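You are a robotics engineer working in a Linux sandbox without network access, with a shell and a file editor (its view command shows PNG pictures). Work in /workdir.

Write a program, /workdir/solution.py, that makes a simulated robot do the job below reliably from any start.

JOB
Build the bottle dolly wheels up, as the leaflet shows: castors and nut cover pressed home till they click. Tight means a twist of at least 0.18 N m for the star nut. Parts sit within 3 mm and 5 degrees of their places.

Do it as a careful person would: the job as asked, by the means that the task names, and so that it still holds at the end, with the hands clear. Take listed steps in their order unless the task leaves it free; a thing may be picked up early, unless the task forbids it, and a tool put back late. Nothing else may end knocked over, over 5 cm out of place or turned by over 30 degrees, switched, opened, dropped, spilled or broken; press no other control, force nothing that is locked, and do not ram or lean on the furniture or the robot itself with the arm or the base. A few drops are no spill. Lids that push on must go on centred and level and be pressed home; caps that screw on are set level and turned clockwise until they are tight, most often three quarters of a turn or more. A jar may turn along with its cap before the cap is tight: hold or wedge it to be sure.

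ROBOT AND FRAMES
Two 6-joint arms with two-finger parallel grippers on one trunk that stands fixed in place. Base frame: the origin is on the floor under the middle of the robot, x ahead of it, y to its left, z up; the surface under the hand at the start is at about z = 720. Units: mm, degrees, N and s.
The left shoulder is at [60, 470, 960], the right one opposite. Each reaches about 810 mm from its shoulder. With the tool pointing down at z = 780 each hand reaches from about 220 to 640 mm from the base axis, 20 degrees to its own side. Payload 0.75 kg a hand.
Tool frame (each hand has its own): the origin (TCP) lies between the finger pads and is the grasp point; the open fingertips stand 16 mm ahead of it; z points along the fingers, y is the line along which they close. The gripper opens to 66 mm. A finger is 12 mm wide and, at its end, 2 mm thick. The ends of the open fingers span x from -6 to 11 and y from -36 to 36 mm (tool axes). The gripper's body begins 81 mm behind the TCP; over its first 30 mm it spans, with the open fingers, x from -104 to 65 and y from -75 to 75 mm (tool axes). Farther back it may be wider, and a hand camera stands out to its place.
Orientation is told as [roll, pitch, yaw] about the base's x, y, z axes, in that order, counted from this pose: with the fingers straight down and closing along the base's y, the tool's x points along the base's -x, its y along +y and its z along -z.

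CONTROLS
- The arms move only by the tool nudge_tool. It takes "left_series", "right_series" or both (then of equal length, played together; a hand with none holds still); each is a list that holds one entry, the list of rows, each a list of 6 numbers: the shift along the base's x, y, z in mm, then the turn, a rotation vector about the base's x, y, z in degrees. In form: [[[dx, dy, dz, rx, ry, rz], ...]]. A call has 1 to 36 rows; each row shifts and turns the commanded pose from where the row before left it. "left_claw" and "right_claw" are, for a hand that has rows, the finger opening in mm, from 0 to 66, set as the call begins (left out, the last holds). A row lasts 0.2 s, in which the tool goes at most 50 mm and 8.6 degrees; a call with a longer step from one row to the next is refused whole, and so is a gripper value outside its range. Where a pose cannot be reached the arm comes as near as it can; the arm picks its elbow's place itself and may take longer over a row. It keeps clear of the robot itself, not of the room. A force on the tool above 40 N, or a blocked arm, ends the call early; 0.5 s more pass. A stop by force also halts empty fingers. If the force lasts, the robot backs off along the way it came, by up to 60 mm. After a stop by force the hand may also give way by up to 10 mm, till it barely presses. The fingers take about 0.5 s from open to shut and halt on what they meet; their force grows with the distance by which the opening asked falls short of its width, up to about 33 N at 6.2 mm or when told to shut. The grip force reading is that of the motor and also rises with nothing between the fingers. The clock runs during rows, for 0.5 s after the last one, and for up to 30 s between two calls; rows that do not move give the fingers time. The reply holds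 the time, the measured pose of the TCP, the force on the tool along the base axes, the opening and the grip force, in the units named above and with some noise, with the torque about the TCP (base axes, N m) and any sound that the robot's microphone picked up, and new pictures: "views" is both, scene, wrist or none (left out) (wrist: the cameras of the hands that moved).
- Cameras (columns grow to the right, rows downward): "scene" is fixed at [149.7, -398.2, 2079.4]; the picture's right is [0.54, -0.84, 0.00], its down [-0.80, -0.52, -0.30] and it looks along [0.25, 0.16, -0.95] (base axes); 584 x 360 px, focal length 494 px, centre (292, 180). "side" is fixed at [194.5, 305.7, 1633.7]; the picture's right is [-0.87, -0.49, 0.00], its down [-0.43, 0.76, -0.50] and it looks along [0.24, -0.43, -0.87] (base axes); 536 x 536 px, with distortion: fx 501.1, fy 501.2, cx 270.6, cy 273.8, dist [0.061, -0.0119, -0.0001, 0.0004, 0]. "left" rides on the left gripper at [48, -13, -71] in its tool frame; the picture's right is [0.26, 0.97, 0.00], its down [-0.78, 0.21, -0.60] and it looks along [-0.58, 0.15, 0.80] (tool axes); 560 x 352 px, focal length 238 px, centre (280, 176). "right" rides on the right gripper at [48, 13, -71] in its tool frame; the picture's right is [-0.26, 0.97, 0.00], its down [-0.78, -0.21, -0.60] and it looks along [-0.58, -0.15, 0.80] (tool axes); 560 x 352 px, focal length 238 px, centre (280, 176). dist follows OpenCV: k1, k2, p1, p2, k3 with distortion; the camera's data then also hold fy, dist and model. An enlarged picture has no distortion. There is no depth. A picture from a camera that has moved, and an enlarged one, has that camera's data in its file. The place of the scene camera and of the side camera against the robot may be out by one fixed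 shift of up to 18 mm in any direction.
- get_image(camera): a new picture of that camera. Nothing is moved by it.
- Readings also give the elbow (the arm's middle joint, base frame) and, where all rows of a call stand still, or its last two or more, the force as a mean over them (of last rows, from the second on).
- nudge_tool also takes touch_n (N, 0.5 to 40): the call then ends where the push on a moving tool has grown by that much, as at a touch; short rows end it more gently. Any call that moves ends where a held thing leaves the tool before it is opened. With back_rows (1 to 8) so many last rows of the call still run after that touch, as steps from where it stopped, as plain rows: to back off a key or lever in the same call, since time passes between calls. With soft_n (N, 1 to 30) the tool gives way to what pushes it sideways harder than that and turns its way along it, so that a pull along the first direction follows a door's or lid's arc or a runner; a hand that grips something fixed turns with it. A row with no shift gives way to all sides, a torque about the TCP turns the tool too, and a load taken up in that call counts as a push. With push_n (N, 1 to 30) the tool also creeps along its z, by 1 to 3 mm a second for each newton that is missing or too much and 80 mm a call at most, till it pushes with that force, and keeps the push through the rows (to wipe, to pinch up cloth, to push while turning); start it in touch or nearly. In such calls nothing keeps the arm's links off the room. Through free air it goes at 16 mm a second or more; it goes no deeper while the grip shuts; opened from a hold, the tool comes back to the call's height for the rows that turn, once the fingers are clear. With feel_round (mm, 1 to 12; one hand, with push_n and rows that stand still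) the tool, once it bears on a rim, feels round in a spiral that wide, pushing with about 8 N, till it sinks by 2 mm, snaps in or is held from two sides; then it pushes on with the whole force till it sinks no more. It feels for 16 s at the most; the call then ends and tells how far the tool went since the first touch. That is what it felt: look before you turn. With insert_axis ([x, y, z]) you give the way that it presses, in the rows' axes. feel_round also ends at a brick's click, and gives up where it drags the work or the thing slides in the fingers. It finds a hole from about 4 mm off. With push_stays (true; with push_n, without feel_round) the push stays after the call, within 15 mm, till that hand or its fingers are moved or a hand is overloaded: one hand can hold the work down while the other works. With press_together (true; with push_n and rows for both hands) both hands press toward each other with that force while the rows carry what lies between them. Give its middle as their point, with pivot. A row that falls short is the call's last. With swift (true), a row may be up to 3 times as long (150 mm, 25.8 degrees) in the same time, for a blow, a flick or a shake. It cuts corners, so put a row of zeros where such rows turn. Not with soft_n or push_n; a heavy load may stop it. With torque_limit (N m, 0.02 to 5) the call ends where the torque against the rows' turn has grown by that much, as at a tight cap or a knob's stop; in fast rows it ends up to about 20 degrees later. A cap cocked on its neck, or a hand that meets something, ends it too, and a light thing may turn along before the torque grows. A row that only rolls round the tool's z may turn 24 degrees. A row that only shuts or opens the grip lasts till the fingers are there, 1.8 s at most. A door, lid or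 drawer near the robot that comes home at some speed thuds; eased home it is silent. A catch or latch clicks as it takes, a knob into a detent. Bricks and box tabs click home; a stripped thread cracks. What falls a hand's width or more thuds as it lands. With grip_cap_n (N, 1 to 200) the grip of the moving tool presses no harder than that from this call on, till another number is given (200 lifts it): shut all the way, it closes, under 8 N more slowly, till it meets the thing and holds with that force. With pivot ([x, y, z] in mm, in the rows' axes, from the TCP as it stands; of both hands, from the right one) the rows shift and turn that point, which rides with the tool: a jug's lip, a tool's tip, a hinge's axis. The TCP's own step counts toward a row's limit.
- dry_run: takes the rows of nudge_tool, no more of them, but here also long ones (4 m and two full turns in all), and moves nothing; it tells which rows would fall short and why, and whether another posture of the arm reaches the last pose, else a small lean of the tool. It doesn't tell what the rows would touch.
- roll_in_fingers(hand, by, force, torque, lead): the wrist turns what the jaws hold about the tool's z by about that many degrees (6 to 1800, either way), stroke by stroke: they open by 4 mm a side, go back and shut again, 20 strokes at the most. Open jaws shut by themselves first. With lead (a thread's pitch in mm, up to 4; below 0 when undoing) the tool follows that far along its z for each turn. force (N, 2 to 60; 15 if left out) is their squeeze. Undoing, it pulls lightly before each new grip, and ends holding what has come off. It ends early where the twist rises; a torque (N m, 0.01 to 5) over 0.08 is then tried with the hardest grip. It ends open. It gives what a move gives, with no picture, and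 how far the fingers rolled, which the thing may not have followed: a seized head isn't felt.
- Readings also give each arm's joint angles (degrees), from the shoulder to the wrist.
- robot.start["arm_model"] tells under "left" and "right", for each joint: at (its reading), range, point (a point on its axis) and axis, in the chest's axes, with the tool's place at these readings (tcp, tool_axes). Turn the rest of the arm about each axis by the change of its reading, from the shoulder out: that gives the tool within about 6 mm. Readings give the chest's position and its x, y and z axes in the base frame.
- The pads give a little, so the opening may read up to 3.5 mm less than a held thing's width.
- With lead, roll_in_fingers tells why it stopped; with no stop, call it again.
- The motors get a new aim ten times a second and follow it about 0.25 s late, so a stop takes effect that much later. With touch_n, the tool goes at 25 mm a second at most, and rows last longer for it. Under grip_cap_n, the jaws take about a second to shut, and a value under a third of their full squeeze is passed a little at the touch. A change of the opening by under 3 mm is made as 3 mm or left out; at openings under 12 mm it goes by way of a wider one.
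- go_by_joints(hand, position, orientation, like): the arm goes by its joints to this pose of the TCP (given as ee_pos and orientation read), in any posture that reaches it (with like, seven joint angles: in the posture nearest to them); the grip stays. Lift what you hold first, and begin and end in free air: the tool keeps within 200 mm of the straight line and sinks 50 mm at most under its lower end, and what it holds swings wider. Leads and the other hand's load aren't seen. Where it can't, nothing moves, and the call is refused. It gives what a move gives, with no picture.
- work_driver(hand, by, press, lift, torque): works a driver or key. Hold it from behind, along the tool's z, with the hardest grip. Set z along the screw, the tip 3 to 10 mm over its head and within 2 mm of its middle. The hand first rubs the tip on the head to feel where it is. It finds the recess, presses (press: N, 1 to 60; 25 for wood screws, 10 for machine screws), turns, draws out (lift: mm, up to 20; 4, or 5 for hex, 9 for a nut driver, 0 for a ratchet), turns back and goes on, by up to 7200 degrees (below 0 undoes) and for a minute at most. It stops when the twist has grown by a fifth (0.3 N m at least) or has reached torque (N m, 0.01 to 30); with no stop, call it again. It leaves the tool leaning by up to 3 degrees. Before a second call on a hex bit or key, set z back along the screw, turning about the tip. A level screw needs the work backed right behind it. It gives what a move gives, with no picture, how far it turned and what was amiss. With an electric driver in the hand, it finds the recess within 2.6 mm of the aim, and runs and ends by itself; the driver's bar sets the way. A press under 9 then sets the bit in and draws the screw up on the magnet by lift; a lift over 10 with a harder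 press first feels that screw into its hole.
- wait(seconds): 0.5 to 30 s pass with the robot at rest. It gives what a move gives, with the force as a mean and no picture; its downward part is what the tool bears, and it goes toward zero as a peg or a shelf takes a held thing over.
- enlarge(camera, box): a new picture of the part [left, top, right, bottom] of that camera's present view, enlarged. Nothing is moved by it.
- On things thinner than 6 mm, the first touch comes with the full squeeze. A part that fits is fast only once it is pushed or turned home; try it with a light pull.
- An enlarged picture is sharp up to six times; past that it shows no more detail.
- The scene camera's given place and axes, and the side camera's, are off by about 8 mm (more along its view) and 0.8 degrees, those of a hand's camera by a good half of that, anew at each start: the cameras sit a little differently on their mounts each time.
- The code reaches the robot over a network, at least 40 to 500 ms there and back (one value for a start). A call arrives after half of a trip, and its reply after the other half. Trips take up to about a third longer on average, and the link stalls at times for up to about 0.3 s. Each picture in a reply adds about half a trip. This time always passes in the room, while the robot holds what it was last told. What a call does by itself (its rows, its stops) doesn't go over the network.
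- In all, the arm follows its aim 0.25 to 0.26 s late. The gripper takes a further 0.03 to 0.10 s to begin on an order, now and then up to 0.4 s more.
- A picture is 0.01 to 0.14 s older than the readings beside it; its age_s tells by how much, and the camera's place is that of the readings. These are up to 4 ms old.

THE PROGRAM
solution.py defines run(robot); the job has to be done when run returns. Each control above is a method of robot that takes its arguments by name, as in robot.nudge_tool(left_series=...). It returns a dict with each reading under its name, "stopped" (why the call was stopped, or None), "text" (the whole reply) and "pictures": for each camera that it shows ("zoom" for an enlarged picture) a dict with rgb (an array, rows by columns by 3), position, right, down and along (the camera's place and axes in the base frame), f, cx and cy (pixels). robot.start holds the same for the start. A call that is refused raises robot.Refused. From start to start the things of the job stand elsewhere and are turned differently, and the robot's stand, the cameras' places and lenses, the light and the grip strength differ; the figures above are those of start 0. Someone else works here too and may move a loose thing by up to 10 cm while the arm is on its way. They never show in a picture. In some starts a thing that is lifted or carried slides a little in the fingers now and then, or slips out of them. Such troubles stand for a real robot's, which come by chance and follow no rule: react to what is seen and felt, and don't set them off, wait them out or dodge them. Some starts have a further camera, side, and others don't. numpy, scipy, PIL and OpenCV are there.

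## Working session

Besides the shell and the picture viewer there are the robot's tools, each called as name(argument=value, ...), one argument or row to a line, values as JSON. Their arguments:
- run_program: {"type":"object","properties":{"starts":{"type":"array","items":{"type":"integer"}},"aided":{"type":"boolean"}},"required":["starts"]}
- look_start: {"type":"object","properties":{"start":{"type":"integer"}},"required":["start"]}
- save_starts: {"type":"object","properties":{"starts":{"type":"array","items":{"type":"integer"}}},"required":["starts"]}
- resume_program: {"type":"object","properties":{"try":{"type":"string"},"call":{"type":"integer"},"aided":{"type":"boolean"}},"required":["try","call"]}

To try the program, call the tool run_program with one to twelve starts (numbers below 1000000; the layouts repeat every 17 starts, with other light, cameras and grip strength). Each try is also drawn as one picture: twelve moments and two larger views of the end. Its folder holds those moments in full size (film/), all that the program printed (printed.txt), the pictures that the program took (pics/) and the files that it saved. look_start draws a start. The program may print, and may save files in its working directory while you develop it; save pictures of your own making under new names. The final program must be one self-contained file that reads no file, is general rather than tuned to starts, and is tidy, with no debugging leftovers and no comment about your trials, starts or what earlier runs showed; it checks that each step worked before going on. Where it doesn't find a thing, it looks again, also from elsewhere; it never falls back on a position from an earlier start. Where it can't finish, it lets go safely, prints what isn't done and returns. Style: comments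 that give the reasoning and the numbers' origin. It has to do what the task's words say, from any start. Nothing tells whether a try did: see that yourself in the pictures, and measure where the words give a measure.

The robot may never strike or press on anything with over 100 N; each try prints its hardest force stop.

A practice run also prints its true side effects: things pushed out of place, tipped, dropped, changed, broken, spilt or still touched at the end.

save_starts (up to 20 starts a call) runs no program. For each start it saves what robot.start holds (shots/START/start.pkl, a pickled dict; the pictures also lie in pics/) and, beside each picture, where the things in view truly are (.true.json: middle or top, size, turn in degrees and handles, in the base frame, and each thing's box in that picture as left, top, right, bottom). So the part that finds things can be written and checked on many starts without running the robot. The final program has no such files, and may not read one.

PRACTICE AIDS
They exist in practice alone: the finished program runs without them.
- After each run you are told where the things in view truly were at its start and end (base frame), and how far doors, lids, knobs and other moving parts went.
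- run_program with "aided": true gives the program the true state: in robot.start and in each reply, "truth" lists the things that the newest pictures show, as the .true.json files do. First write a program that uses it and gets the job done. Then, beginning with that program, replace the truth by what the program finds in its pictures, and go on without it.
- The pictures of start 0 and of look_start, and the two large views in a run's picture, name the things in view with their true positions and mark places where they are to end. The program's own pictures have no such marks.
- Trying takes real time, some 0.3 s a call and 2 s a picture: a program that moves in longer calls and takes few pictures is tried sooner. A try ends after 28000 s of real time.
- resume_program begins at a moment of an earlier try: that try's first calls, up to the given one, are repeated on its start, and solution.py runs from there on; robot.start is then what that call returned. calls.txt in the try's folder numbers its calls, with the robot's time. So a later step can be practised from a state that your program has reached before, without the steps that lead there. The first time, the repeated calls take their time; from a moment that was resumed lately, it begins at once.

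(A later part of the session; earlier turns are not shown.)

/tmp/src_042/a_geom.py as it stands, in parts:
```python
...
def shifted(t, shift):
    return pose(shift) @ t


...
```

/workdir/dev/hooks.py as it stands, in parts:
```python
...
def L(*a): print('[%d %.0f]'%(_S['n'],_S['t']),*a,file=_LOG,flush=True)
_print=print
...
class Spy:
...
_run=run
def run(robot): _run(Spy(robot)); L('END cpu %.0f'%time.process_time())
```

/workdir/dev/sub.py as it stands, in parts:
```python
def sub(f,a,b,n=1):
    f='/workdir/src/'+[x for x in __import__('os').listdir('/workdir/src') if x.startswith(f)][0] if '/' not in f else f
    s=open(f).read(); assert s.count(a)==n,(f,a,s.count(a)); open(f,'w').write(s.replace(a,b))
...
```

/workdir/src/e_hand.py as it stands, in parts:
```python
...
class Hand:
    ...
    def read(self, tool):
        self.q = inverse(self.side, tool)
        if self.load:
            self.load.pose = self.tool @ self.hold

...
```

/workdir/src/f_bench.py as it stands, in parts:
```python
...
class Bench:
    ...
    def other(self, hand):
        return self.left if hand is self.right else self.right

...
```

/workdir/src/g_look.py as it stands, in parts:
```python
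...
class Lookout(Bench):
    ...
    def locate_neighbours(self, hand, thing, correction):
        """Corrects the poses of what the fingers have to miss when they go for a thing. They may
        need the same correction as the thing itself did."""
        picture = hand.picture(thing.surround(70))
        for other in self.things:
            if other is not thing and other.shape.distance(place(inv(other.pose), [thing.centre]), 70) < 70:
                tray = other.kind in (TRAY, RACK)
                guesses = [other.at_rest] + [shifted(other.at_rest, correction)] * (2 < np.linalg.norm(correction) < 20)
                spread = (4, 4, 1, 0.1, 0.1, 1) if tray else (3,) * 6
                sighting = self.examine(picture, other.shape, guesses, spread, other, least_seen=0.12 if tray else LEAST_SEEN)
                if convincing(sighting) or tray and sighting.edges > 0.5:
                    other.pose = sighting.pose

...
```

```bash
cd /workdir; cat src/j_dolly.py; cat dev/off.py dev/sub.py dev/lg.sh
```

```text
# ---------------------------------------------------------------------------------------------
# The dolly as far as it is built: where it stands, and bringing parts to their seats on it.
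# ---------------------------------------------------------------------------------------------

class Seat:
    """A place for a part: its pose on the member that bears it, and the point of the part that has
    to find the way in. That point first touches at the height mouth above its place; it is known
    to be in when it is lower than entered and less than slack aside. A part that is held far from
    that point tips when it is held up, and so seems lower by give mm for each newton."""

    def __init__(self, kind, bearer, at, mouth, entered, slack=4.0, point=(0, 0, 0), give=0.0):
        self.kind, self.bearer, self.at, self.point = kind, bearer, at, np.array(point)
        self.mouth, self.entered, self.slack, self.give = mouth, entered, slack, give
        self.part = None


class Builder(Handler):
    def __init__(self, robot):
        super().__init__(robot)
        self.hub = Thing(HUB, pose())
        self.members = [self.hub]  # with poses in the dolly's frame

    @property
    def dolly(self):
        return next(thing for thing in self.things if thing.kind.name in ('hub', 'dolly'))

    def mounted(self, kind):
        return [member for member in self.members if member.kind is kind]

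    def target(self, seat, like=None):
        """A seat's pose; for a part that may be turned anyhow, with the turn of like."""
        where = self.dolly.pose @ seat.bearer.pose @ seat.at
        return where if like is None or seat.kind.repeats == 1 else nearest_turn(where, like, 0)

    def rebuild(self):
        dolly = self.dolly
        dolly.kind = assembly([(member.kind, member.pose) for member in self.members])
        dolly.shape = dolly.kind.shape

    def misfit(self, thing, seat):
        """The shift and turn by which a part is off a seat."""
        return offset(thing.pose, self.target(seat, thing.pose), seat.point)

    def engaged(self, thing, seat, push=0.0):
        off = self.misfit(thing, seat)
        return (np.linalg.norm(off[:2]) < seat.slack and -4 < off[2] < seat.entered - seat.give * push
                and np.linalg.norm(off[3:5]) < 15)

    def seated(self, thing, seat):
        """The task allows 3 mm and 5 degrees."""
        off = offset(thing.pose, self.target(seat, thing.pose), thing.shape.centre)
        return np.linalg.norm(off[:2]) < 3 and abs(off[2]) < 3 and np.linalg.norm(off[3:]) < 4.5

    def track(self, hand, seat):
        """Refits the dolly in a picture of a seat's surroundings, and then by itself the member
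        that bears the seat, as each has some play. Returns the dolly's sighting. The end of one
        arm is enough to follow a dolly that has stayed put, but not one that has turned."""
        dolly, reach = self.dolly, 50 + seat.kind.shape.radius
        picture = hand.picture(place(self.target(seat), seat.point) + box((-reach, reach), (-reach, reach), (0,)))
        picture = picture.behind(self.in_the_way(picture, dolly.centre, dolly.shape.radius, dolly))
        level = dolly.at_rest
        whole = fit(picture, dolly.shape, dolly.pose, (3, 3, 1, 0.1, 0.1, 0.4), level, 2.5)
        # Pressing may have shifted it by some mm, and screwing turned it.
        steps = [(*shift, 0, 0, 0, 0) for radius in (4, 9) for shift in circle(radius, step=180 / radius + 15)[1:]]
        steps += [(0, 0, 0, 0, 0, turn) for turn in (-4, 4, -9, 9, -15, 15)]
        for step in steps:
            if whole.weakest > 0.6 or whole.seen < GLIMPSE / 2:
                break
            spread = (6, 6, 1, 0.1, 0.1, 1.5 + abs(step[5]))
            sighting = fit(picture, dolly.shape, moved(dolly.pose, np.array(step), np.zeros(3)), spread, level, 3.5)
            whole = max(whole, sighting, key=lambda s: s.score * (s.seen > whole.seen / 2))
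        if convincing(whole, GLIMPSE):
            dolly.pose = whole.pose
            self.refit(picture, seat.bearer)
        return whole

    def sight(self, hand, seat):
        """Brings the dolly's pose up to date, however far it has moved within the picture."""
        return (convincing(self.track(hand, seat), GLIMPSE)
                or self.locate(hand, self.dolly) and convincing(self.track(hand, seat), GLIMPSE))

    def refit(self, picture, member):
        frame = self.dolly.pose
        view = picture.behind([(m.shape, frame @ m.pose) for m in self.members if m is not member])
        sighting = fit(view, member.shape, frame @ member.pose, (1.5, 1.5, 0.02, 0.02, 0.02, 1), capture=2.5)
        if convincing(sighting):
            member.pose = inv(frame) @ sighting.pose

    def best_spot(self):
        """Where to build: the right hand must reach the middle upright, to press and turn there;
        the dolly must be free to turn; and the nearer to the left hand the better. Other people's
        things may lie beyond the place where the hub was found."""
        spots = box(np.arange(250, 620, 5), np.arange(-220, 150, 5), (TABLE,))
        # The table's edge is not seen, but it is no farther off than the trays' near corners.
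        edge = min(place(t.pose, t.shape.hull)[:, 0].min() for t in self.all(TRAY) + self.all(RACK))
        room = np.min([cKDTree(place(t.pose, t.shape.skin)[:, :2]).query(spots[:, :2])[0]
                       for t in self.things if t not in (self.dolly, self.left.load, self.right.load)], 0) - DOLLY_RADIUS
        right, left = (np.linalg.norm((spots - SHOULDERS[side])[:, :2], axis=1) for side in ('right', 'left'))
        front = max(edge - 10, 235) + ARM_RADIUS + SOCKET_X
        shortfalls = [22 - room, right - 555, front - spots[:, 0], spots[:, 0] - max(self.first_x, front) - 15]
        return spots[np.argmin(left + sum(np.maximum(s, 0) ** 2 for s in shortfalls) / 4)]

    def slide(self, hand, goal, rise=-2):
        """With the fingers on the dolly, slides and turns it on the table. As a rule they bear down
        a little, so as not to lift an arm off its peg."""
        dolly = self.dolly
        start, grip = dolly.pose, inv(dolly.pose) @ hand.tool
        change = offset(goal, start, np.zeros(3)) * [1, 1, 0, 0, 0, 1]
        count = int(max(np.linalg.norm(change[:3]) / 10, abs(change[5]) / 5)) + 1
        hand.follow([hand.joints(shifted(moved(start, change * k / count, np.zeros(3)), rise * UP) @ grip)
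                     for k in range(1, count + 1)], pace=12, rest=1)
        dolly.pose = moved(start, offset(hand.tool @ inv(grip), start, np.zeros(3)) * [1, 1, 0, 0, 0, 1], np.zeros(3))

    def vantages(self, hand, seat, tool):
        """Postures near a tool pose from which the camera sees a seat past the load."""
        bearer = self.dolly.pose @ seat.bearer.pose
        marks = place(bearer, thinned(seat.bearer.shape.points, 150))
        weights = 1 / (30 + np.linalg.norm(marks - place(self.target(seat), seat.point), axis=1))
        options = []
        for radius, angle, height in itertools.product((35, 60, 85, 115), range(0, 360, 30), (0, 30, 60)):
            there = shifted(tool, rz(angle) @ [radius, 0, height])
            if np.isfinite(hand.strain(there)):
                view = View(hand.lens, there @ hand.mount, hand.fingers(there) + [(hand.load.shape, there @ hand.hold)])
                seen = np.average(view.shows(marks), weights=weights)
                options.append(((radius + height) / 600 - seen + 0.2 * hand.strain(there), hand.joints(there)))
        return (q for _, q in sorted(options, key=lambda option: option[0]) if self.room(hand, q) > 8)

    def take_aim(self, hand, seat, target):
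        """Looks at the seat from beside it, and at the load."""
        over = shifted(target, (seat.mouth + 30) * UP) @ inv(hand.hold)
        for q in itertools.islice(self.vantages(hand, seat, over), 0, 9, 4):
            self.go(hand, q, 2)
            held = self.measure_hold(hand)
            if self.sight(hand, seat) and held:
                return
        raise Lost(self.dolly) if held else Setback(f'the {seat.kind.name} is not to be seen in the fingers')

    def hover(self, hand, seat, target, aside):
        """Brings the load 4 mm over its seat's mouth, and aside of it by so much outward from the
        shoulder and to the left. Looks from there correct the aim. Returns the step down to the mouth."""
        outward = unit((target[:3, 3] - SHOULDERS[hand.side]) * [1, 1, 0])
        bias = aside[0] * outward + aside[1] * np.cross(UP, outward)
        for _ in range(3):
            mouth = shifted(self.target(seat, target), seat.mouth * UP + bias) @ inv(hand.hold)
            if np.linalg.norm(mouth[:3, 3] - hand.tool[:3, 3]) > 30:
                self.go(hand, hand.joints(shifted(mouth, 25 * UP)))
            step = hand.line_up(mouth, -UP, 4, place(hand.hold, seat.point))
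            self.measure_hold(hand)
            sighting = self.track(hand, seat)
            if sighting.seen > 0.14 and not convincing(sighting, GLIMPSE):
                self.lift(hand, 25)
                raise Lost(self.dolly)
            off = self.misfit(hand.load, seat)[:3] - bias
            if np.linalg.norm(off[:2] - outward[:2] * (off @ outward) / 2) < 0.8:
                break
        return unit(step) * max(off[2] - seat.mouth, 0)

    def enter(self, hand, seat, target, aside):
        """Lowers the load a little way into its seat, and returns whether it went in. The load may
        tip in the fingers instead, so a look has to tell how far it has got."""
        for step in (self.hover(hand, seat, target, aside) - (seat.mouth - seat.entered + 3) * UP, -3 * UP):
            hand.check(hand.shift(step, pace=2.5))
            if hand.clicked:
                return True
            if self.misfit(hand.load, seat)[2] > seat.entered + 1.8:
                break
            self.measure_hold(hand)
            self.track(hand, seat)
            if self.engaged(hand.load, seat, max(hand.force[2] - 2.5, 0)):  # friction reads as 2.5 N
                return True
        self.lift(hand, 12)
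        return False

    def insert(self, hand, seat, target, short=0.5):
        """Gets the load into the mouth of its seat. A hand that is held up slides away from its
        shoulder as its aim sinks on; so it starts a little short."""
        if self.engaged(hand.load, seat):
            return
        for attempt, aside in enumerate(((0, 0), (0, 0), (1.5, 0), (-1.5, 0), (0, 1.2), (0, -1.2), (3, 0), (-3, 0))):
            if attempt % 4 == 0:
                self.take_aim(hand, seat, target)
            if self.enter(hand, seat, target, np.subtract(aside, (short, 0))):
                return
        raise Setback(f'the {seat.kind.name} would not go onto its seat')

    def lower(self, hand, seat):
        hand.check(hand.shift(-UP * (self.misfit(hand.load, seat)[2] + 2), pace=4))

    def bear_on(self, hand, seat, grip):
        """With the tool at this pose in its frame, presses a part down ever harder till it clicks,
        or till the fingers have slid past it. About three quarters of the push arrive."""
        start = hand.tool @ inv(grip)
        for push in range(16, 53, 6):
            part = hand.tool @ inv(grip)
            target = self.target(seat, part)
            height = offset(part, target, seat.point)[2]
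            if hand.clicked or height < -3 or not hand.press([shifted(target, height * UP) @ grip], push):
                break
        # A push is never quite upright, and the dolly slides along with it.
        self.dolly.pose = shifted(self.dolly.pose, (hand.tool @ inv(grip) - start)[:3, 3] * [1, 1, 0])

    def count_in(self, thing, seat, where):
        seat.part = Thing(thing.kind, inv(self.dolly.pose) @ where)
        self.things.remove(thing)
        self.members.append(seat.part)
        self.rebuild()

    def confirm(self, hand, thing, seat):
        """Checks by a look that a part that was let go sits on its seat, and counts it in."""
        thing.pose = self.target(seat, thing.pose)
        for fresh_view in (False, True):
            if fresh_view:
                self.view(hand, thing.centre, 110, hand.q)
            if self.locate(hand, thing) and self.sight(hand, seat) and self.seated(thing, seat):
                where = self.target(seat, thing.pose)
                play = offset(thing.pose, where, seat.point) * [0.5, 0.5, 0, 0, 0, 1]
                return self.count_in(thing, seat, moved(where, play, seat.point))
        raise Lost(thing)
import os,sys,glob,json
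_cwd=os.getcwd(); os.chdir('/tmp')
exec(''.join(open(f).read() for f in sorted(glob.glob('/workdir/src/*.py')))+open('/workdir/dev/hooks.py').read())
os.chdir(_cwd)
def rundir(r): return sorted(glob.glob('/workdir/runs/%s*'%r))[-1]
def zoomdata(r,n):
    d=json.load(open(rundir(r)+'/pics/%03d_zoom.json'%n)); d['rgb']=cv2.imread(rundir(r)+'/pics/%03d_zoom.png'%n)[...,::-1].copy(); return d
def loadck(r,n):
    class U(pickle.Unpickler):
        def persistent_load(s,i): return None if i=='robot' else KINDS[i[1:]] if i[0]=='K' else KINDS[i[1:]].shape if i[0]=='S' else globals()[i[1:]]
    return U(open(rundir(r)+'/ck_%d.pkl'%n,'rb')).load()[0]
def sheet(ims,cols,fn='/workdir/view/a.png',sc=1):
    if sc!=1: ims=[cv2.resize(i,None,fx=sc,fy=sc,interpolation=cv2.INTER_AREA if sc<1 else cv2.INTER_CUBIC) for i in ims]
    H=max(i.shape[0] for i in ims); W=max(i.shape[1] for i in ims)
    M=np.zeros(((len(ims)+cols-1)//cols*H,cols*W,3),np.uint8)
    for k,im in enumerate(ims): M[k//cols*H:k//cols*H+im.shape[0],k%cols*W:k%cols*W+im.shape[1]]=im
    cv2.imwrite(fn,M[...,::-1])
def cams(r):
    out={}
    with open(rundir(r)+'/cams.pkl','rb') as f:
        while True:
            try: n,z,c,fi=pickle.load(f); out[n]=(z,c,fi)
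            except EOFError: return out
def pic_of(r,n):
    C=cams(r); z,c,fi=C[n]; z-=min(v[0] for v in C.values())-1; F=sorted(glob.glob(rundir(r)+'/pics/*_zoom.json'),key=lambda f:int(os.path.basename(f).split('_')[0]))
    f=F[len(F)-len(C)+z-1]
    return Picture(zoomdata(r,int(os.path.basename(f).split('_')[0])),c,[(FINGERS[k],w) for k,w in fi])
def wire(pic,shape,T,im,col=(0,255,0)):
    for u in pic.project(place(T,shape.points[shape.visible_edges(place(inv(T),pic.pose[:3,3]))])):
        if abs(u).max()<5000: cv2.circle(im,tuple(np.round(u*16).astype(int)),12,col,-1,cv2.LINE_AA,4)
    return im
def sub(f,a,b,n=1):
    f='/workdir/src/'+[x for x in __import__('os').listdir('/workdir/src') if x.startswith(f)][0] if '/' not in f else f
    s=open(f).read(); assert s.count(a)==n,(f,a,s.count(a)); open(f,'w').write(s.replace(a,b))
def between(f,a,b,new):
    f='/workdir/src/'+[x for x in __import__('os').listdir('/workdir/src') if x.startswith(f)][0] if '/' not in f else f
    s=open(f).read(); i=s.index(a); j=s.index(b,i) if b else len(s); open(f,'w').write(s[:i]+new+s[j:])
#!/bin/bash
# lg.sh RUNPREFIX FROM TO [exclude-regex]
d=$(ls -d /workdir/runs/$1* | tail -1)
awk -F'[][ ]' -v a=${2:-0} -v b=${3:-99999} '$2>=a && $2<=b' $d/dev.log | sed 's/  */ /g; s/ px\/mm.*//; s/^\[\([0-9]*\) [0-9]*\]/\1/; s/nudge \(. [0-9]*\) \[[^]]*\]/\1/' | grep -Ev "${4:-shifted|t_hub|^[0-9]* . 7 }" | cut -c1-${W:-130}
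```

```bash
cd /workdir; cat src/e_hand.py src/f_bench.py
```

```text
# ---------------------------------------------------------------------------------------------
# The arms. Link lengths and joint ranges are those of robot.start["arm_model"].
# ---------------------------------------------------------------------------------------------

SHOULDERS = {'left': np.array([60.0, 470.0, 960.0]), 'right': np.array([60.0, -470.0, 960.0])}
LENSES = {'left': np.array([48.1, -12.7, -71.0]), 'right': np.array([48.1, 12.7, -71.0])}  # in the tool's frame
UPPER_ARM, FOREARM_LENGTH, HAND_LENGTH = np.array([60.0, 0.0, 300.0]), 300.0, 199.7
# The ranges less a margin, which also keeps the elbow and the wrist from standing straight.
LOWEST, HIGHEST = np.array([-120, -45, 26, -150, 14, -171]), np.array([120, 67, 150, 150, 120, 171])
# How far each joint trails its aim because of friction, as measured in free air.
PLAY = np.array([0.22, 0.6, 0.45, 0.14, 0.12, 0.3])
STIFFNESS = np.array([60, 265, 227, 10, 37, 10])  # N m per radian


class Setback(Exception):
    """A step did not work; it may be worth another attempt."""


class NoGrip(Setback):
    """A hand cannot get at a thing as it lies."""


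class Lost(Setback):
    """A thing has left the fingers, or is not to be seen near its last place."""

    def __init__(self, thing):
        super().__init__(f'lost track of the {thing.kind.name}')
        self.thing = thing


def forearm(side, q):
    """The forearm's pose, with its origin at the wrist."""
    upper = rz(q[..., 0]) @ ry(q[..., 1])
    lower = upper @ ry(q[..., 2])
    return pose(SHOULDERS[side] + upper @ UPPER_ARM + lower[..., 2] * FOREARM_LENGTH, lower)


def forward(side, q):
    wrist = pose(axes=rz(q[..., 3]) @ ry(q[..., 4]) @ rz(q[..., 5]))
    return forearm(side, q) @ wrist @ pose([0, 0, HAND_LENGTH])


def inverse(side, t):
    """The joint angles, elbow up and wrist bent down, for tool poses. Where a pose is too far,
    the elbow comes out straight, which is outside its range."""
    w = t[..., :3, 3] - t[..., :3, 2] * HAND_LENGTH - SHOULDERS[side]
    upper, kink = np.linalg.norm(UPPER_ARM), np.arctan2(UPPER_ARM[0], UPPER_ARM[2])
    cosine = (np.sum(w * w, -1) - upper ** 2 - FOREARM_LENGTH ** 2) / (2 * upper * FOREARM_LENGTH)
    bend = np.arccos(np.clip(cosine, -1, 1))
    pitch = (np.arctan2(np.hypot(w[..., 0], w[..., 1]), w[..., 2])
             - np.arctan2(FOREARM_LENGTH * np.sin(bend), upper + FOREARM_LENGTH * np.cos(bend)))
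    a, b, c = heading(w), np.degrees(pitch - kink), np.degrees(bend + kink)
    m = np.swapaxes(rz(a) @ ry(b + c), -1, -2) @ t[..., :3, :3]
    return np.stack([a, b, c, heading(m[..., 2]), np.degrees(np.arccos(np.clip(m[..., 2, 2], -1, 1))),
                     heading(m[..., 2, :] * [-1, 1, 1])], -1)


def sag(q):
    """How far its own weight bends the shoulder and the elbow, as measured in free air."""
    upper, lower = np.sin(np.radians([q[1] + 11, q[1] + q[2]]))
    return np.array([0, 0.9 * upper + 0.42 * lower, 0.47 * lower, 0, 0, 0])


def bend(side, q, force):
    """How far beyond a posture the joints must aim for the tool to push with a force there."""
    levers = (forward(side, q + 0.01 * np.eye(6)) - forward(side, q))[:, :3, 3] / np.radians(0.01)
    return np.degrees(levers @ force / 1000 / STIFFNESS)


def strain(q):
    """A cost for postures near the ends of the joints' ranges; infinite beyond them."""
    room = np.minimum(q - LOWEST, HIGHEST - q) / [10, 8, 16, 30, 20, 12]
    return np.where((room > 0).all(-1), np.sum(np.clip(1 - room, 0, 1) ** 2, -1), np.inf)


class Hand:
    """One arm. q is what its joints read; the true angles are q + offsets, and base is a
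    shift that makes it agree with the other arm. aim is the posture that its motors were last
    given, from which the next rows are counted."""

    def __init__(self, robot, side):
        self.robot, self.side = robot, side
        self.offsets, self.base, self.calibrated = np.zeros(6), np.zeros(3), False
        # The thing in the fingers, its pose in the tool's frame, its width between them, and the
        # sort of grip.
        self.load, self.hold, self.girth, self.grips = None, None, 0.0, None
        self.clicked = False  # whether a click was heard since it last reached for a thing
        # The readings and the camera's data tell the tool's place up to 1.2 mm apart, by a fixed bias.
        self.lens, self.bias = dict(robot.start['pictures'][side]), np.zeros(3)
        self.take(robot.start)
        self.bias = camera_pose(self.lens)[:3, 3] - place(self.tool, LENSES[side])
        self.take(robot.start)
        self.mount = self.given_mount = inv(self.tool) @ camera_pose(self.lens)
        self.aim, self.opening = self.q - sag(self.q), self.width

    def take(self, reply):
        """Takes over the readings of a reply."""
        axes = Rotation.from_euler('xyz', reply[self.side + '_orientation'], degrees=True).as_matrix()
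        self.read(pose(reply[self.side + '_ee_pos'] + self.bias, axes @ DOWN_AXES))
        self.width = reply[self.side + '_grip_width']
        self.force = np.array(reply[self.side + '_wrist_force'])
        self.moment = np.array(reply[self.side + '_moment'])
        self.stopped = reply.get('stopped')
        self.clicked |= bool(re.search('heard:.*(snap|click)', reply.get('text', '')))

    def read(self, tool):
        self.q = inverse(self.side, tool)
        if self.load:
            self.load.pose = self.tool @ self.hold

    @property
    def tool(self):
        return self.tool_at(self.q)

    def tool_at(self, q):
        return shifted(forward(self.side, q + self.offsets), self.base)

    def joints(self, tool):
        return inverse(self.side, shifted(tool, -self.base)) - self.offsets

    def strain(self, tool):
        q = self.joints(tool)
        return np.where(q[..., 2] + self.offsets[2] > 22, strain(q), np.inf)

    def play(self, aims, rest=0, opening=None, **options):
        """Sends the motors through these aims, then holds still for some rows. Returns whether
        all rows ran."""
        poses = forward(self.side, np.array([self.aim, *aims]))
        rows = [np.round(offset(b, a, np.zeros(3)), 4).tolist() for a, b in zip(poses, poses[1:])]
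        rows += [[0.0] * 6] * rest
        if opening is not None:
            self.opening = options[self.side + '_claw'] = float(np.clip(opening, 0, 66))
        for first in range(0, len(rows), 36):
            self.take(self.robot.nudge_tool(**{self.side + '_series': [rows[first:first + 36]]}, **options))
            if self.stopped:  # the robot then aims at where the hand is
                self.aim = self.q
                return False
        self.aim = np.array([self.aim, *aims])[-1]
        return True

    def in_rows(self, aims, pace):
        """These aims with as many more between them as keep the rows within pace mm, and within
        the 8.6 degrees that a row may turn."""
        rows = [self.aim]
        for aim in aims:
            last = rows[-1]
            for count in itertools.count(1):
                part = np.linspace(last, aim, count + 1)
                poses = forward(self.side, part)
                turns = Rotation.from_matrix(poses[1:, :3, :3] @ np.swapaxes(poses[:-1, :3, :3], 1, 2))
                if (np.linalg.norm(np.diff(poses[:, :3, 3], axis=0), axis=1).max() <= pace
                        and np.degrees(turns.magnitude().max()) <= min(8.4, 2 + pace / 3)):
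                    break
            rows += list(part[1:])
        return rows[1:]

    def follow(self, path, pace=45.0, rest=0, opening=None):
        """Goes through these postures in free air, aiming off by each joint's sag and play."""
        aims, last, lead = [], self.q, np.clip((self.aim + sag(self.q) - self.q) / PLAY, -1, 1)
        for q in path:
            lead = np.clip(lead + (q - last) / 0.15, -1, 1)
            aims.append(q - sag(q) + lead * PLAY)
            last = q
        self.check(self.play(self.in_rows(aims, pace), rest, opening))
        # In free air the true aim is near the reading, even where the robot could not follow a row.
        self.aim = np.clip(self.aim, *(self.q - sag(self.q) + side * (3 * PLAY + 0.5) for side in (-1, 1)))

    def check(self, completed):
        if self.load and self.width < self.girth - 6:
            thing, self.load = self.load, None
            raise Lost(thing)
        if not completed:
            raise Setback(f'the {self.side} hand was stopped: {self.stopped}')

    def straight(self, tool, step=25.0):
        """The postures along a straight line from here to a pose."""
        change = offset(tool, self.tool, np.zeros(3))
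        count = int(max(np.linalg.norm(change[:3]) / step, np.linalg.norm(change[3:]) / 7)) + 1
        return [self.joints(moved(self.tool, change * k / count, np.zeros(3))) for k in range(1, count + 1)]

    def shift(self, *steps, pace=8.0, rest=1, **options):
        """Shifts the aim without turning it. Against something, each mm gives about a newton."""
        poses, at = [], forward(self.side, self.aim)
        for step in steps:
            count = int(np.linalg.norm(step) / pace) + 1
            poses += [shifted(at, np.multiply(step, k / count)) for k in range(1, count + 1)]
            at = poses[-1]
        return self.play(inverse(self.side, np.array(poses)), rest, **options)

    def relax(self):
        """Aims at where the hand is, so that it neither pushes nor jumps when it lets go."""
        self.play(self.in_rows([self.q - sag(self.q)], 8.0), 1)

    def press(self, tools, push, pace=6.0, **options):
        """Goes through poses at which something holds the tool up, pushing down with a force.
        Aiming the tool deeper would also tilt it, as the shoulder gives more than the wrist; so
        each joint aims ahead by its own share."""
        aims = [q - sag(q) + bend(self.side, q, -push * UP) for q in self.joints(np.array(tools))]
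        return self.play(self.in_rows(aims, pace), 2, **options)

    def axes_of_approach(self, tool, way):
        """Sideways, outward from the shoulder, and way itself, bent a little if that spares
        the elbow from dragging."""
        outward = unit(forearm(self.side, self.joints(tool))[:3, 3] - SHOULDERS[self.side])
        if abs(way @ outward) < 0.1:
            way = unit(way - outward * (way @ outward))
        return np.array([unit(np.cross(outward, way)), unit(outward - way * (way @ outward)), way])

    def run_up(self, aim, axes):
        """Backs off and comes up to an aim. The swerve leaves the waist and the elbow free of
        tension, and the straight part takes up the shoulder's play."""
        stops = [shifted(aim, np.dot([swerve, swerve, -back], axes))
                 for back, swerve in ((22, -5), (22, -5), (16, 1.5), (12, 1.5), (8, 0), (4, 0), (0, 0))]
        first, *others = inverse(self.side, np.array(stops))
        self.check(self.play([*self.in_rows([first], 25.0), *others]))

    def line_up(self, tool, way, distance, point=(0, 0, 0), within=0.5):
        """Gets ready to move a point of the tool into this pose, along way, from a distance.
        Returns the step that then remains.

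        Friction lets the hand stop some mm off, and swallows small corrections or even reverses
        them. But the same run-up gives the same miss; so the hand repeats its run-up, aiming off
        by the last miss."""
        axes = self.axes_of_approach(tool, way)
        start = shifted(tool, -axes[2] * distance)
        goal = self.joints(start)
        lead = np.clip((goal - self.joints(shifted(start, -8 * axes[2]))) / PLAY, -1, 1) * PLAY
        aim, gain = forward(self.side, goal - sag(goal) + lead), 1.0
        for attempt in range(8):
            self.run_up(aim, axes)
            miss = offset(start, self.tool, point)
            if attempt < 2 and np.linalg.norm(miss[3:]) > 0.9:  # turns go in steps of over half a degree
                aim = moved(aim, miss, point)
            elif np.all(np.abs(axes[:2] @ miss[:3]) < np.array([1, 1.8]) * within * (1 + attempt / 6)):
                break
            else:  # run-ups scatter by 0.4 mm, so later misses count for less
                aim, gain = shifted(aim, gain * miss[:3]), max(0.4, 0.6 * gain)
        if abs(axes[2] @ miss[:3]) < 1.5:  # what was learnt here also serves the next moves
            self.aim = self.aim + 0.7 * (self.q - sag(self.q) + lead - self.aim)
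        return axes[2] * (axes[2] @ offset(tool, self.tool, point)[:3])

    def grip(self, opening, **options):
        self.play([], 1, opening, **options)

    def fingers(self, tool=None, opening=None):
        tool, opening = self.tool if tool is None else tool, self.width if opening is None else opening
        return [(finger, tool @ pose([0, side * opening / 2, 0])) for finger, side in zip(FINGERS, (1, -1))]

    def body(self, q):
        return [(PALM, self.tool_at(q)), (FOREARM, shifted(forearm(self.side, q + self.offsets), self.base))]

    def picture(self, points):
        """A picture from this hand's camera, enlarged about these points. Its data tell the
        present pose."""
        data = enlarged(self.robot, self.side, self.lens, self.tool @ self.mount, points)
        self.read(camera_pose(data) @ inv(self.given_mount))
        return Picture(data, self.tool @ self.mount, self.fingers())


def enlarged(robot, name, lens, camera, points):
    """The part of a camera's view that holds these points. Enlarged pictures are free of
    distortion and stay sharp up to six times."""
    size, v = np.array(lens['rgb'].shape[1::-1], float), place(inv(camera), points)
    pixels = np.clip(v[:, :2] / np.maximum(v[:, 2:], 5) * lens['f'] + [lens['cx'], lens['cy']], 0, size)
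    half = size / 2 * np.clip(np.max(np.ptp(pixels, axis=0) / size), 1 / 6, 1)
    middle = np.clip((pixels.min(0) + pixels.max(0)) / 2, half, size - half)
    reply = robot.enlarge(camera=name, box=np.r_[middle - half, middle + half].round(1).tolist())
    return dict(reply['pictures']['zoom'], white=lens.get('white'))


# ---------------------------------------------------------------------------------------------
# The bench: what is known to be where, and moving the hands among it.
# ---------------------------------------------------------------------------------------------

PARKED = {'left': np.array([40.0, -25, 115, 0, 80, 0]), 'right': np.array([-40.0, -25, 115, 0, 80, 0])}
ROOM = 20.0  # kept free in travel, where the hand lags and cuts corners


class Thing:
    def __init__(self, kind, where):
        self.kind, self.shape, self.pose = kind, kind.shape, where
        self.source = where  # from where it was last picked up
        self.stray = False  # whether it has fallen or been moved, and may lie in the way
        self.failed = []  # grips that did not work on it

    @property
    def centre(self):
        return place(self.pose, self.shape.centre)

    @property
    def tilt(self):
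        return angle_between(self.pose[:3, 2], UP)

    @property
    def at_rest(self):
        """The pose, levelled if the thing can only stand on the table."""
        if self.kind in (TRAY, RACK, HUB) or self.kind.name == 'dolly':
            return pose([*self.pose[:2, 3], TABLE], rz(heading(self.pose[:3, 0])))
        return self.pose

    def surround(self, reach):
        """Points that span the thing and this much round it."""
        corners = box((-reach, reach), (-reach, reach), (0,))
        return (place(self.pose, self.shape.hull)[:, None] + corners).reshape(-1, 3)


def cheapest(costs, count):
    """The indices of the lowest costs, without infinite ones."""
    return np.argsort(costs, None)[:min(count, np.isfinite(costs).sum())]


def travel_time(a, b):
    """Roughly, in seconds: the wrist turns by 42 degrees a second, the big joints by 25."""
    return np.max(np.abs(a - b) / [25, 25, 30, 42, 42, 42], -1)


class Bench:
    def __init__(self, robot):
        self.robot = robot
        self.left, self.right = Hand(robot, 'left'), Hand(robot, 'right')
        self.things = []
        self.wall, self.first_x = None, None  # the leaflet's pose, and how far off the hub was found
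        # Until the parts are known, the hands keep above the tallest: a castor in its block.
        self.floor = TABLE + 78

    def other(self, hand):
        return self.left if hand is self.right else self.right

    def all(self, kind):
        return [thing for thing in self.things if thing.kind is kind]

    def obstacles(self, hand, ignore=()):
        other = self.other(hand)
        fixed = [(ROBOT_DECK, pose())] + ([] if self.wall is None else [(WALL, self.wall)])
        return ([(t.shape, t.pose) for t in self.things if t is not hand.load and t not in ignore]
                + fixed + other.fingers() + other.body(other.q))

    def gap(self, parts, obstacles, limit=ROOM):
        """The least distance of these (shape, pose) pairs from the table and the obstacles."""
        points = np.vstack([place(where, shape.skin) for shape, where in parts])
        limit = min(limit, points[:, 2].min() - self.floor)
        for shape, where in obstacles:
            if any(np.linalg.norm(place(at, part.centre) - place(where, shape.centre))
                   < part.radius + shape.radius + limit for part, at in parts):
                limit = shape.distance(place(inv(where), points), limit)
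        return limit

    def room(self, hand, q, opening=None, ignore=(), loaded=True):
        tool = hand.tool_at(q)
        parts = hand.fingers(tool, opening) + hand.body(q)
        if loaded and hand.load:
            parts.append((hand.load.shape, tool @ hand.hold))
        return self.gap(parts, self.obstacles(hand, ignore))

    def passes(self, hand, stops, opening, room):
        """Whether the way through these postures has so much room, except near its tight ends."""
        path = np.vstack([np.linspace(a, b, int(travel_time(a, b) * 10) + 2)[1:] for a, b in zip(stops, stops[1:])])
        tips = hand.tool_at(path)[:, :3, 3]
        needed = np.full(len(path), room - 0.1)
        for end in (stops[0], stops[-1]):
            away = np.linalg.norm(tips - hand.tool_at(end)[:3, 3], axis=1)
            needed = np.minimum(needed, self.room(hand, end, opening) - 2 + away * room / 100)
        return all(self.room(hand, q, opening) >= least for q, least in zip(path, needed))

    def detours(self, hand, goal):
        def raised(q, height, ahead=0):
            tool = hand.tool_at(q)
            inward = unit((SHOULDERS[hand.side] - tool[:3, 3]) * [1, 1, 0])
            ways = [shifted(tool, height * (UP + share * inward) + [ahead, 0, 0]) for share in (0, 0.3, 0.7)]
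            return [hand.joints(way) for way in ways if np.isfinite(hand.strain(way))][:1]

        yield []
        for height, ahead in ((30, 0), (70, 0), (30, 40), (130, 0), (90, 70), (200, 0)):
            up, down = raised(hand.q, height, ahead), raised(goal, height, ahead)
            yield from (up, down, up + down)
        yield raised(hand.q, 100) + [PARKED[hand.side]] + raised(goal, 100)

    def go(self, hand, goal, rest=0, opening=None):
        """Takes a hand to a posture by the shortest way that is free; slowly, if it is tight."""
        widest = max(hand.width, opening or 0)
        for room, pace in ((ROOM, 45), (ROOM / 3, 15)):
            for stops in self.detours(hand, goal):
                if self.passes(hand, [hand.q, *stops, goal], widest, room):
                    return hand.follow([*stops, goal], pace, rest, opening)
        raise Setback(f'the {hand.side} hand has no free way')

    def park(self, *hands):
        for hand in hands:
            if travel_time(hand.q, PARKED[hand.side]) > 0.2:
                self.go(hand, PARKED[hand.side])
```

```bash
cd /workdir; cat > /tmp/p.py <<'EOF'
exec(open('/workdir/dev/sub.py').read())
sub('g_',"""                guesses = [other.at_rest] + [shifted(other.at_rest, correction)] * (2 < np.linalg.norm(correction) < 20)
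""","""                guesses = [other.at_rest]
                if 2 < np.linalg.norm(correction) < 20:
                    guesses.append(shifted(other.at_rest, correction))
""")
sub('/workdir/dev/hooks.py',"""def run(robot): _run(Spy(robot)); L('END cpu %.0f'%time.process_time())""",
"""def guarded(f,*a):
    import traceback
    try: return f(*a)
    except Exception as e:
        L('CRASH',traceback.format_exc()); _print('CRASH',repr(e)[:200],traceback.format_exc().strip().split('\\n')[-3][:150])
def run(robot): guarded(_run,Spy(robot)); L('END cpu %.0f'%time.process_time())""")
EOF
python3 /tmp/p.py; grep -n '\] \* (' src/*.py; grep -n '\] \* [a-z]' src/*.py | grep -v 'np\.' | head -20; cat src/d_vision.py
```

```text
src/b_shape.py:61:        return a[face] * (1 - u) + (b[face] * (1 - v) + c[face] * v) * u, hull.equations[face, :3]
src/b_shape.py:75:        surface = points + n1[e] * (rim * np.clip(self.depth(points), 0, 2))[:, None]
src/e_hand.py:242:        return axes[2] * (axes[2] @ offset(tool, self.tool, point)[:3])
src/i_handle.py:146:            hand.check(hand.shift(tool[:3, 2] * (miss @ tool[:3, 2])))
src/j_dolly.py:156:            if np.linalg.norm(off[:2] - outward[:2] * (off @ outward) / 2) < 0.8:
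src/k_job.py:142:                self.vacated += [hand.load.pose] * (seat.kind is ARM)
src/b_shape.py:61:        return a[face] * (1 - u) + (b[face] * (1 - v) + c[face] * v) * u, hull.equations[face, :3]
src/b_shape.py:69:        points = a[e] + (b - a)[e] * part
src/d_vision.py:136:    line = pixels[:, None] + steps[:, None] * across[:, None]
src/d_vision.py:262:            found.append((scores[top], shifted(poses[k], [i[top] * grain, j[top] * grain, 0])))
src/d_vision.py:266:            found.append((best[top], shifted(poses[which[top]], [i[top] * grain, j[top] * grain, 0])))
src/e_hand.py:132:        rows += [[0.0] * 6] * rest
src/e_hand.py:227:        start = shifted(tool, -axes[2] * distance)
src/g_look.py:214:        tools = pose(point - backs[:, None] * axes[:, :, 2] - aside[:, None] * axes[:, :, 0], axes)
src/h_calibrate.py:50:        tools = pose(place(self.hub, HUB.shape.centre) - backs[:, None] * axes[:, :, 2], axes)
src/i_handle.py:143:            hand.shift(-tool[:3, 2] * mouth)


# ---------------------------------------------------------------------------------------------
# Vision: parts are found by matching their models' edges and colours to a picture.
# ---------------------------------------------------------------------------------------------

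def ramp(value, low, high):
    return np.clip((value - low) / (high - low), 0, 1)


def camera_pose(data):
    u, _, v = np.linalg.svd(np.array([data['right'], data['down'], data['along']]).T)
    return pose(data['position'], u @ v)


def sample(image, pixels):
    pixels = pixels.astype(np.float32)
    return cv2.remap(image, pixels[..., 0], pixels[..., 1], cv2.INTER_LINEAR,
                     borderMode=cv2.BORDER_REPLICATE)


class View:
    """A camera's lens and pose, and the (shape, pose) pairs that may be in the way of what is
    looked for."""

    def __init__(self, data, camera, blockers=()):
        self.pose, self.blockers = camera, list(blockers)
        self.f, self.centre = data['f'], np.array([data['cx'], data['cy']]) - 0.5
        self.size = np.array(data['rgb'].shape[1::-1])

    def project(self, points):
        v = (points - self.pose[:3, 3]) @ self.pose[:3, :3]
        return v[..., :2] / np.maximum(v[..., 2:], 1e-3) * self.f + self.centre

    def shows(self, points):
        """Which of the points are in the frame and not hidden."""
        pixels = self.project(points)
        free = ((pixels > 3) & (pixels < self.size - 4)).all(1)
        for shape, where in self.blockers:
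            back = inv(where)
            free[free] = ~shape.hides(place(back, self.pose[:3, 3]), place(back, points[free]), 0.8)
        return free

    def scale(self, point):
        """Pixels per mm at a point."""
        return self.f / max((point - self.pose[:3, 3]) @ self.pose[:3, 2], 1)


class Picture(View):
    """A view with its undistorted image. The data's white is the colour in which this camera
    sees the grey hub, once that is known."""

    def __init__(self, data, camera, blockers=()):
        super().__init__(data, camera, blockers)
        self.rgb, self.white = data['rgb'], data.get('white')
        # On a log scale an edge is as strong in shade as in sunlight.
        self.log = cv2.GaussianBlur(np.log(self.rgb.astype(np.float32) + 25), (0, 0), 0.8)

    def smooth(self):
        return cv2.GaussianBlur(self.rgb.astype(np.float32) + 8, (0, 0), 0.8)

    def colours(self):
        """For each paint, how well each pixel suits it. Against the hub's grey, the warmth is about
        -0.35 for blue, 0.07 for the wood, 0.24 for the trays and 0.55 for yellow."""
        white, cast = (135, 0.15) if self.white is None else (self.white, 0)
        r, g, b = np.moveaxis(self.smooth / np.float32(white), 2, 0)
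        warmth, gold, light = (r - b) / (r + b), (g - b) / (g + b), (r + g + b) / 3
        neutral = ramp(np.abs(warmth - 0.01) - cast, 0.15, 0.07)
        glare = 0.12 * ramp(self.smooth[..., 0], 225, 255)
        return {'yellow': ramp(gold + glare, 0.18, 0.28) * ramp(r, 0.45, 0.7),
                'blue': ramp(warmth, -0.06, -0.16),
                'brown': ramp(warmth, 0.12, 0.18) * ramp(gold, 0.27, 0.21),
                'wood': ramp(warmth, 0.0, 0.04) * ramp(warmth, 0.18, 0.12) * ramp(light, 0.3, 0.5),
                'dark': ramp(light, 0.9, 0.62) * ramp(np.abs(warmth), 0.22, 0.13),
                'tyre': neutral * ramp(light, 0.3, 0.5) * ramp(light, 1.5, 1.2),
                'grey': neutral * ramp(light, 0.4, 0.65)}

    def skin_pixels(self, shape, where):
        """The skin samples that show, and where."""
        index = shape.visible_skin(place(inv(where), self.pose[:3, 3]))
        index = index[self.shows(place(where, shape.skin[index]))]
        return index, self.project(place(where, shape.skin[index]))

    def tint(self, shape, where):
        return np.median(sample(self.smooth, self.skin_pixels(shape, where)[1][None])[0], 0)

    def behind(self, blockers):
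        """The same picture, knowing of more things in the way."""
        picture = copy.copy(self)
        picture.colours, picture.blockers = self.colours, self.blockers + list(blockers)
        return picture


def offset(a, b, centre):
    """Shift and turn, about the body's point centre, that take pose b to pose a."""
    return np.r_[place(a, centre) - place(b, centre), rotvec(a[:3, :3] @ b[:3, :3].T)]


def moved(t, step, centre):
    return shifted(turned(t, step[3:], place(t, centre)), step[:3])


class Sighting:
    """A fitted pose. edges and colour are the shares of the visible edges and surface that the
    picture bears out, and weakest is that share among the edges of the worst direction. seen is the
    share of the edges that were in view, and information is the inverse covariance of the pose
    that the picture alone gives."""

    def __init__(self, where, edges=0.0, weakest=0.0, colour=0.0, seen=0.0, information=None):
        self.pose, self.edges, self.weakest, self.colour, self.seen = where, edges, weakest, colour, seen
        self.information = information

    @property
    def score(self):
        return (2 * self.edges + self.colour) / 3


def edge_evidence(picture, shape, where, reach):
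    """Searches across each visible model edge for steps in brightness. Returns the places of
    the steps (pixels), their strengths (0 to 1), how a change of pose moves each edge, each
    sample's length and direction in the picture, and the share of the edges in view."""
    index = shape.visible_edges(place(inv(where), picture.pose[:3, 3]))
    free = picture.shows(place(where, shape.points[index]))
    seen = shape.lengths[index][free].sum() / max(shape.lengths[index].sum(), 1e-9)
    index = index[free]
    if len(index) < 12:
        return None
    points = place(where, shape.points[index])
    pixels = picture.project(points)
    along = (picture.project(points + 0.1 * shape.tangents[index] @ where[:3, :3].T) - pixels) * 10
    lengths, along = np.linalg.norm(along, axis=1) * shape.lengths[index], unit(along)
    across = along[:, ::-1] * [1, -1]
    steps = np.arange(-reach - 2, reach + 3)
    line = pixels[:, None] + steps[:, None] * across[:, None]
    profile = sum(sample(picture.log, line + k * along[:, None]) for k in (-1.5, 0, 1.5)) / 3
    slope = np.linalg.norm(profile[:, 2:] - profile[:, :-2], axis=2) / 2
    a, b, c = slope[:, :-2], slope[:, 1:-1], slope[:, 2:]
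    peak = (b > a) & (b >= c)
    places = steps[2:-2] + peak * 0.5 * (a - c) / np.minimum(a - 2 * b + c, -1e-9)
    strengths = peak * b ** 2 / (b ** 2 + 0.03 ** 2)  # 0.03 a pixel is well over the grain
    v = place(inv(picture.pose), points)
    pull = np.c_[across, -np.sum(across * v[:, :2], 1) / v[:, 2]] * picture.f / v[:, 2:]
    pull = pull @ picture.pose[:3, :3].T
    jacobian = np.c_[pull, np.radians(np.cross(points - place(where, shape.centre), pull))]
    return places, strengths, jacobian, lengths, heading(along), seen


def colour_match(picture, shape, where):
    index, pixels = picture.skin_pixels(shape, where)
    # A face that is seen at a slant mirrors the light, so it counts for less.
    facing = np.sum(shape.skin_normals[index] * unit(place(inv(where), picture.pose[:3, 3]) - shape.skin[index]), 1)
    shares, weights = [0.0], [1e-3]
    for paint, suits in picture.colours.items():
        own = shape.skin_colours[index] == paint
        if own.any():
            shares.append(np.average(sample(suits, pixels[own][None])[0], weights=facing[own] ** 2))
            weights.append(own.sum() ** 0.5)  # small patches tell as much as they can
    return np.average(shares, weights=weights)


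def fit(picture, shape, where, spread, prior=None, capture=4.0):
    """Fits a pose to the picture's edges, from at most about capture mm off. The edges pull
    first from afar and then from ever nearer. spread is the doubt about the prior pose: six
    standard deviations along and about the base's axes, or a covariance."""
    prior = where if prior is None else prior
    spread = np.asarray(spread, float)
    stiffness = np.diag(spread ** -2) if spread.ndim == 1 else np.linalg.inv(spread)
    skin = place(where, shape.skin)
    middle = skin[np.linalg.norm(picture.project(skin) - picture.size / 2, axis=1).argmin()]
    widest = np.clip(capture * picture.scale(middle) / 1.5, 1.5, 14)
    for width in np.geomspace(widest, 1.0, 2 + int(np.log(widest) / np.log(1.7))):
        evidence = edge_evidence(picture, shape, where, int(2.5 * width + 2))
        if evidence is None:
            return Sighting(where)
        places, strengths, jacobian, lengths, directions, seen = evidence
        pull_back, step = stiffness @ offset(prior, where, shape.centre), np.zeros(6)
        for _ in range(6):
            votes = strengths * np.exp(-0.5 * ((places - (jacobian @ step)[:, None]) / width) ** 2)
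            total = votes.sum(1)
            # Errors along an edge go together: count one measurement for every 20 pixels.
            weights = total / (total + 0.3) * lengths / 20 / (0.7 * width) ** 2
            information = jacobian.T @ (jacobian * weights[:, None])
            targets = np.sum(votes * places, 1) / (total + 1e-9)
            step = np.linalg.solve(information + stiffness, jacobian.T @ (weights * targets) + pull_back)
        where = moved(where, step, shape.centre)
    support = (strengths * np.exp(-0.5 * ((places - (jacobian @ step)[:, None]) / 1.2) ** 2)).max(1)
    support /= shape.crispness
    bins = lengths * (np.cos(np.radians(directions - np.arange(0, 180, 30)[:, None])) ** 4 + 0.02)
    return Sighting(where, np.average(support, weights=lengths), np.min(bins @ support / bins.sum(1)),
                    colour_match(picture, shape, where), seen, information)


def plan_features(picture, centre, height, half, grain):
    """The picture as seen on a level plane at this height, in cells of grain mm: eight layers
    for edges by their direction, then one for each paint."""
    ticks = np.arange(-half, half + 1) * grain
    grid = np.stack([*np.meshgrid(ticks + centre[0], ticks + centre[1], indexing='ij'),
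                     np.full((len(ticks),) * 2, height)], -1)
    pixels = picture.project(grid)
    blur = max(0.3, 0.4 * grain * picture.scale(np.r_[centre[:2], height]))
    plan = sample(cv2.GaussianBlur(picture.log, (0, 0), blur), pixels)
    gx, gy = cv2.Sobel(plan, -1, 0, 1) / 8, cv2.Sobel(plan, -1, 1, 0) / 8
    energy = np.sum(gx * gx + gy * gy, 2) + 0.04 ** 2
    c, s = np.sum(gx * gx - gy * gy, 2) / energy, np.sum(2 * gx * gy, 2) / energy
    edges = [np.maximum(c * np.cos(a) + s * np.sin(a), 0) ** 2 for a in np.arange(8) * np.pi / 4]
    edges = np.array([cv2.GaussianBlur(cv2.dilate(e.astype(np.float32), None), (0, 0), 0.8) for e in edges])
    paints = [sample(cv2.GaussianBlur(p, (0, 0), blur), pixels) for p in picture.colours.values()]
    # Print and clutter have edges in all directions, so only the excess in one direction counts.
    layers = np.concatenate([1.5 * (edges - 0.7 * edges.mean(0)), paints]).astype(np.float32)
    coarse = grid[::4, ::4]
    free = picture.shows(coarse.reshape(-1, 3)).reshape(coarse.shape[:2])
    hidden = ~np.kron(free, np.ones((4, 4), bool))[:len(ticks), :len(ticks)]
    layers[:8, hidden], layers[8:, hidden] = 0.15, 0.3
    return layers


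def template(picture, shape, where, height, grain):
    """The layers, cells (from the shape's centre) and weights at which plan_features should be
    high when the shape has this pose."""
    eye, middle = picture.pose[:3, 3], place(where, shape.centre)
    edges, skin, paints, weights = shape.sketch(place(inv(where), eye))

    def on_plane(points):
        points = place(where, points)
        return (eye + (points - eye) * (height - eye[2]) / (points[:, 2:] - eye[2]) - middle)[:, :2]

    spots = on_plane(shape.points[edges])
    ways = heading(on_plane(shape.points[edges] + 0.1 * shape.tangents[edges]) - spots) + 90
    layers = np.r_[np.round(ways / 22.5) % 8, 8 + paints].astype(int)
    cells = np.round(np.vstack([spots, on_plane(shape.skin[skin])]) / grain).astype(int)
    return layers, cells, np.r_[np.full(len(edges), 0.6 / len(edges)), 0.4 * weights].astype(np.float32)


def sweep(picture, shape, stances, centre, reach, count):
    """Tries each stance (a pose, of which the turn and height count) at every place within
    reach of centre, and returns the count best as (score, pose)."""
    grain = np.clip(shape.radius / 22, 1.0, 2.5)
    height = np.mean([place(s, shape.centre)[2] for s in stances])
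    # One template serves for a tile so small that the view's direction changes by 10 degrees.
    distance = np.linalg.norm(picture.pose[:3, 3] - [*centre[:2], height])
    tiles = int(np.ceil(reach / (0.18 * distance)))
    span = int(np.ceil(reach / tiles / grain / 2)) * 2
    rim = int(2.2 * shape.radius / grain)
    half = span + rim
    i, j = (a.ravel() for a in np.meshgrid(*[np.arange(-span, span + 1, 2 if reach > 15 else 1)] * 2))
    found = []
    for tile in itertools.product((np.arange(tiles) * 2 + 1 - tiles) * reach / tiles, repeat=2):
        middle = np.r_[np.asarray(centre[:2]) + tile, height]
        corners = middle + box((-span * grain, 0, span * grain), (-span * grain, 0, span * grain), (0,))
        if not picture.shows(corners).any():
            continue
        layers, side = plan_features(picture, middle, height, half, grain).ravel(), 2 * half + 1
        best, which, poses = np.full(len(i), -1.0), np.zeros(len(i), int), []
        for k, stance in enumerate(stances):
            poses.append(shifted(stance, [*(middle - place(stance, shape.centre))[:2], 0]))
            kinds, cells, weights = template(picture, shape, poses[-1], height, grain)
            cells = np.clip(cells, -rim, rim) + half
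            scores = layers[(i * side + j)[:, None] + ((kinds * side + cells[:, 0]) * side + cells[:, 1])] @ weights
            top = scores.argmax()
            found.append((scores[top], shifted(poses[k], [i[top] * grain, j[top] * grain, 0])))
            which[scores > best], best = k, np.maximum(best, scores)
        for _ in range(count):
            top = best.argmax()
            found.append((best[top], shifted(poses[which[top]], [i[top] * grain, j[top] * grain, 0])))
            best[np.hypot(i - i[top], j - j[top]) * grain < 14] = -1
    return sorted(found, key=lambda f: -f[0])
```

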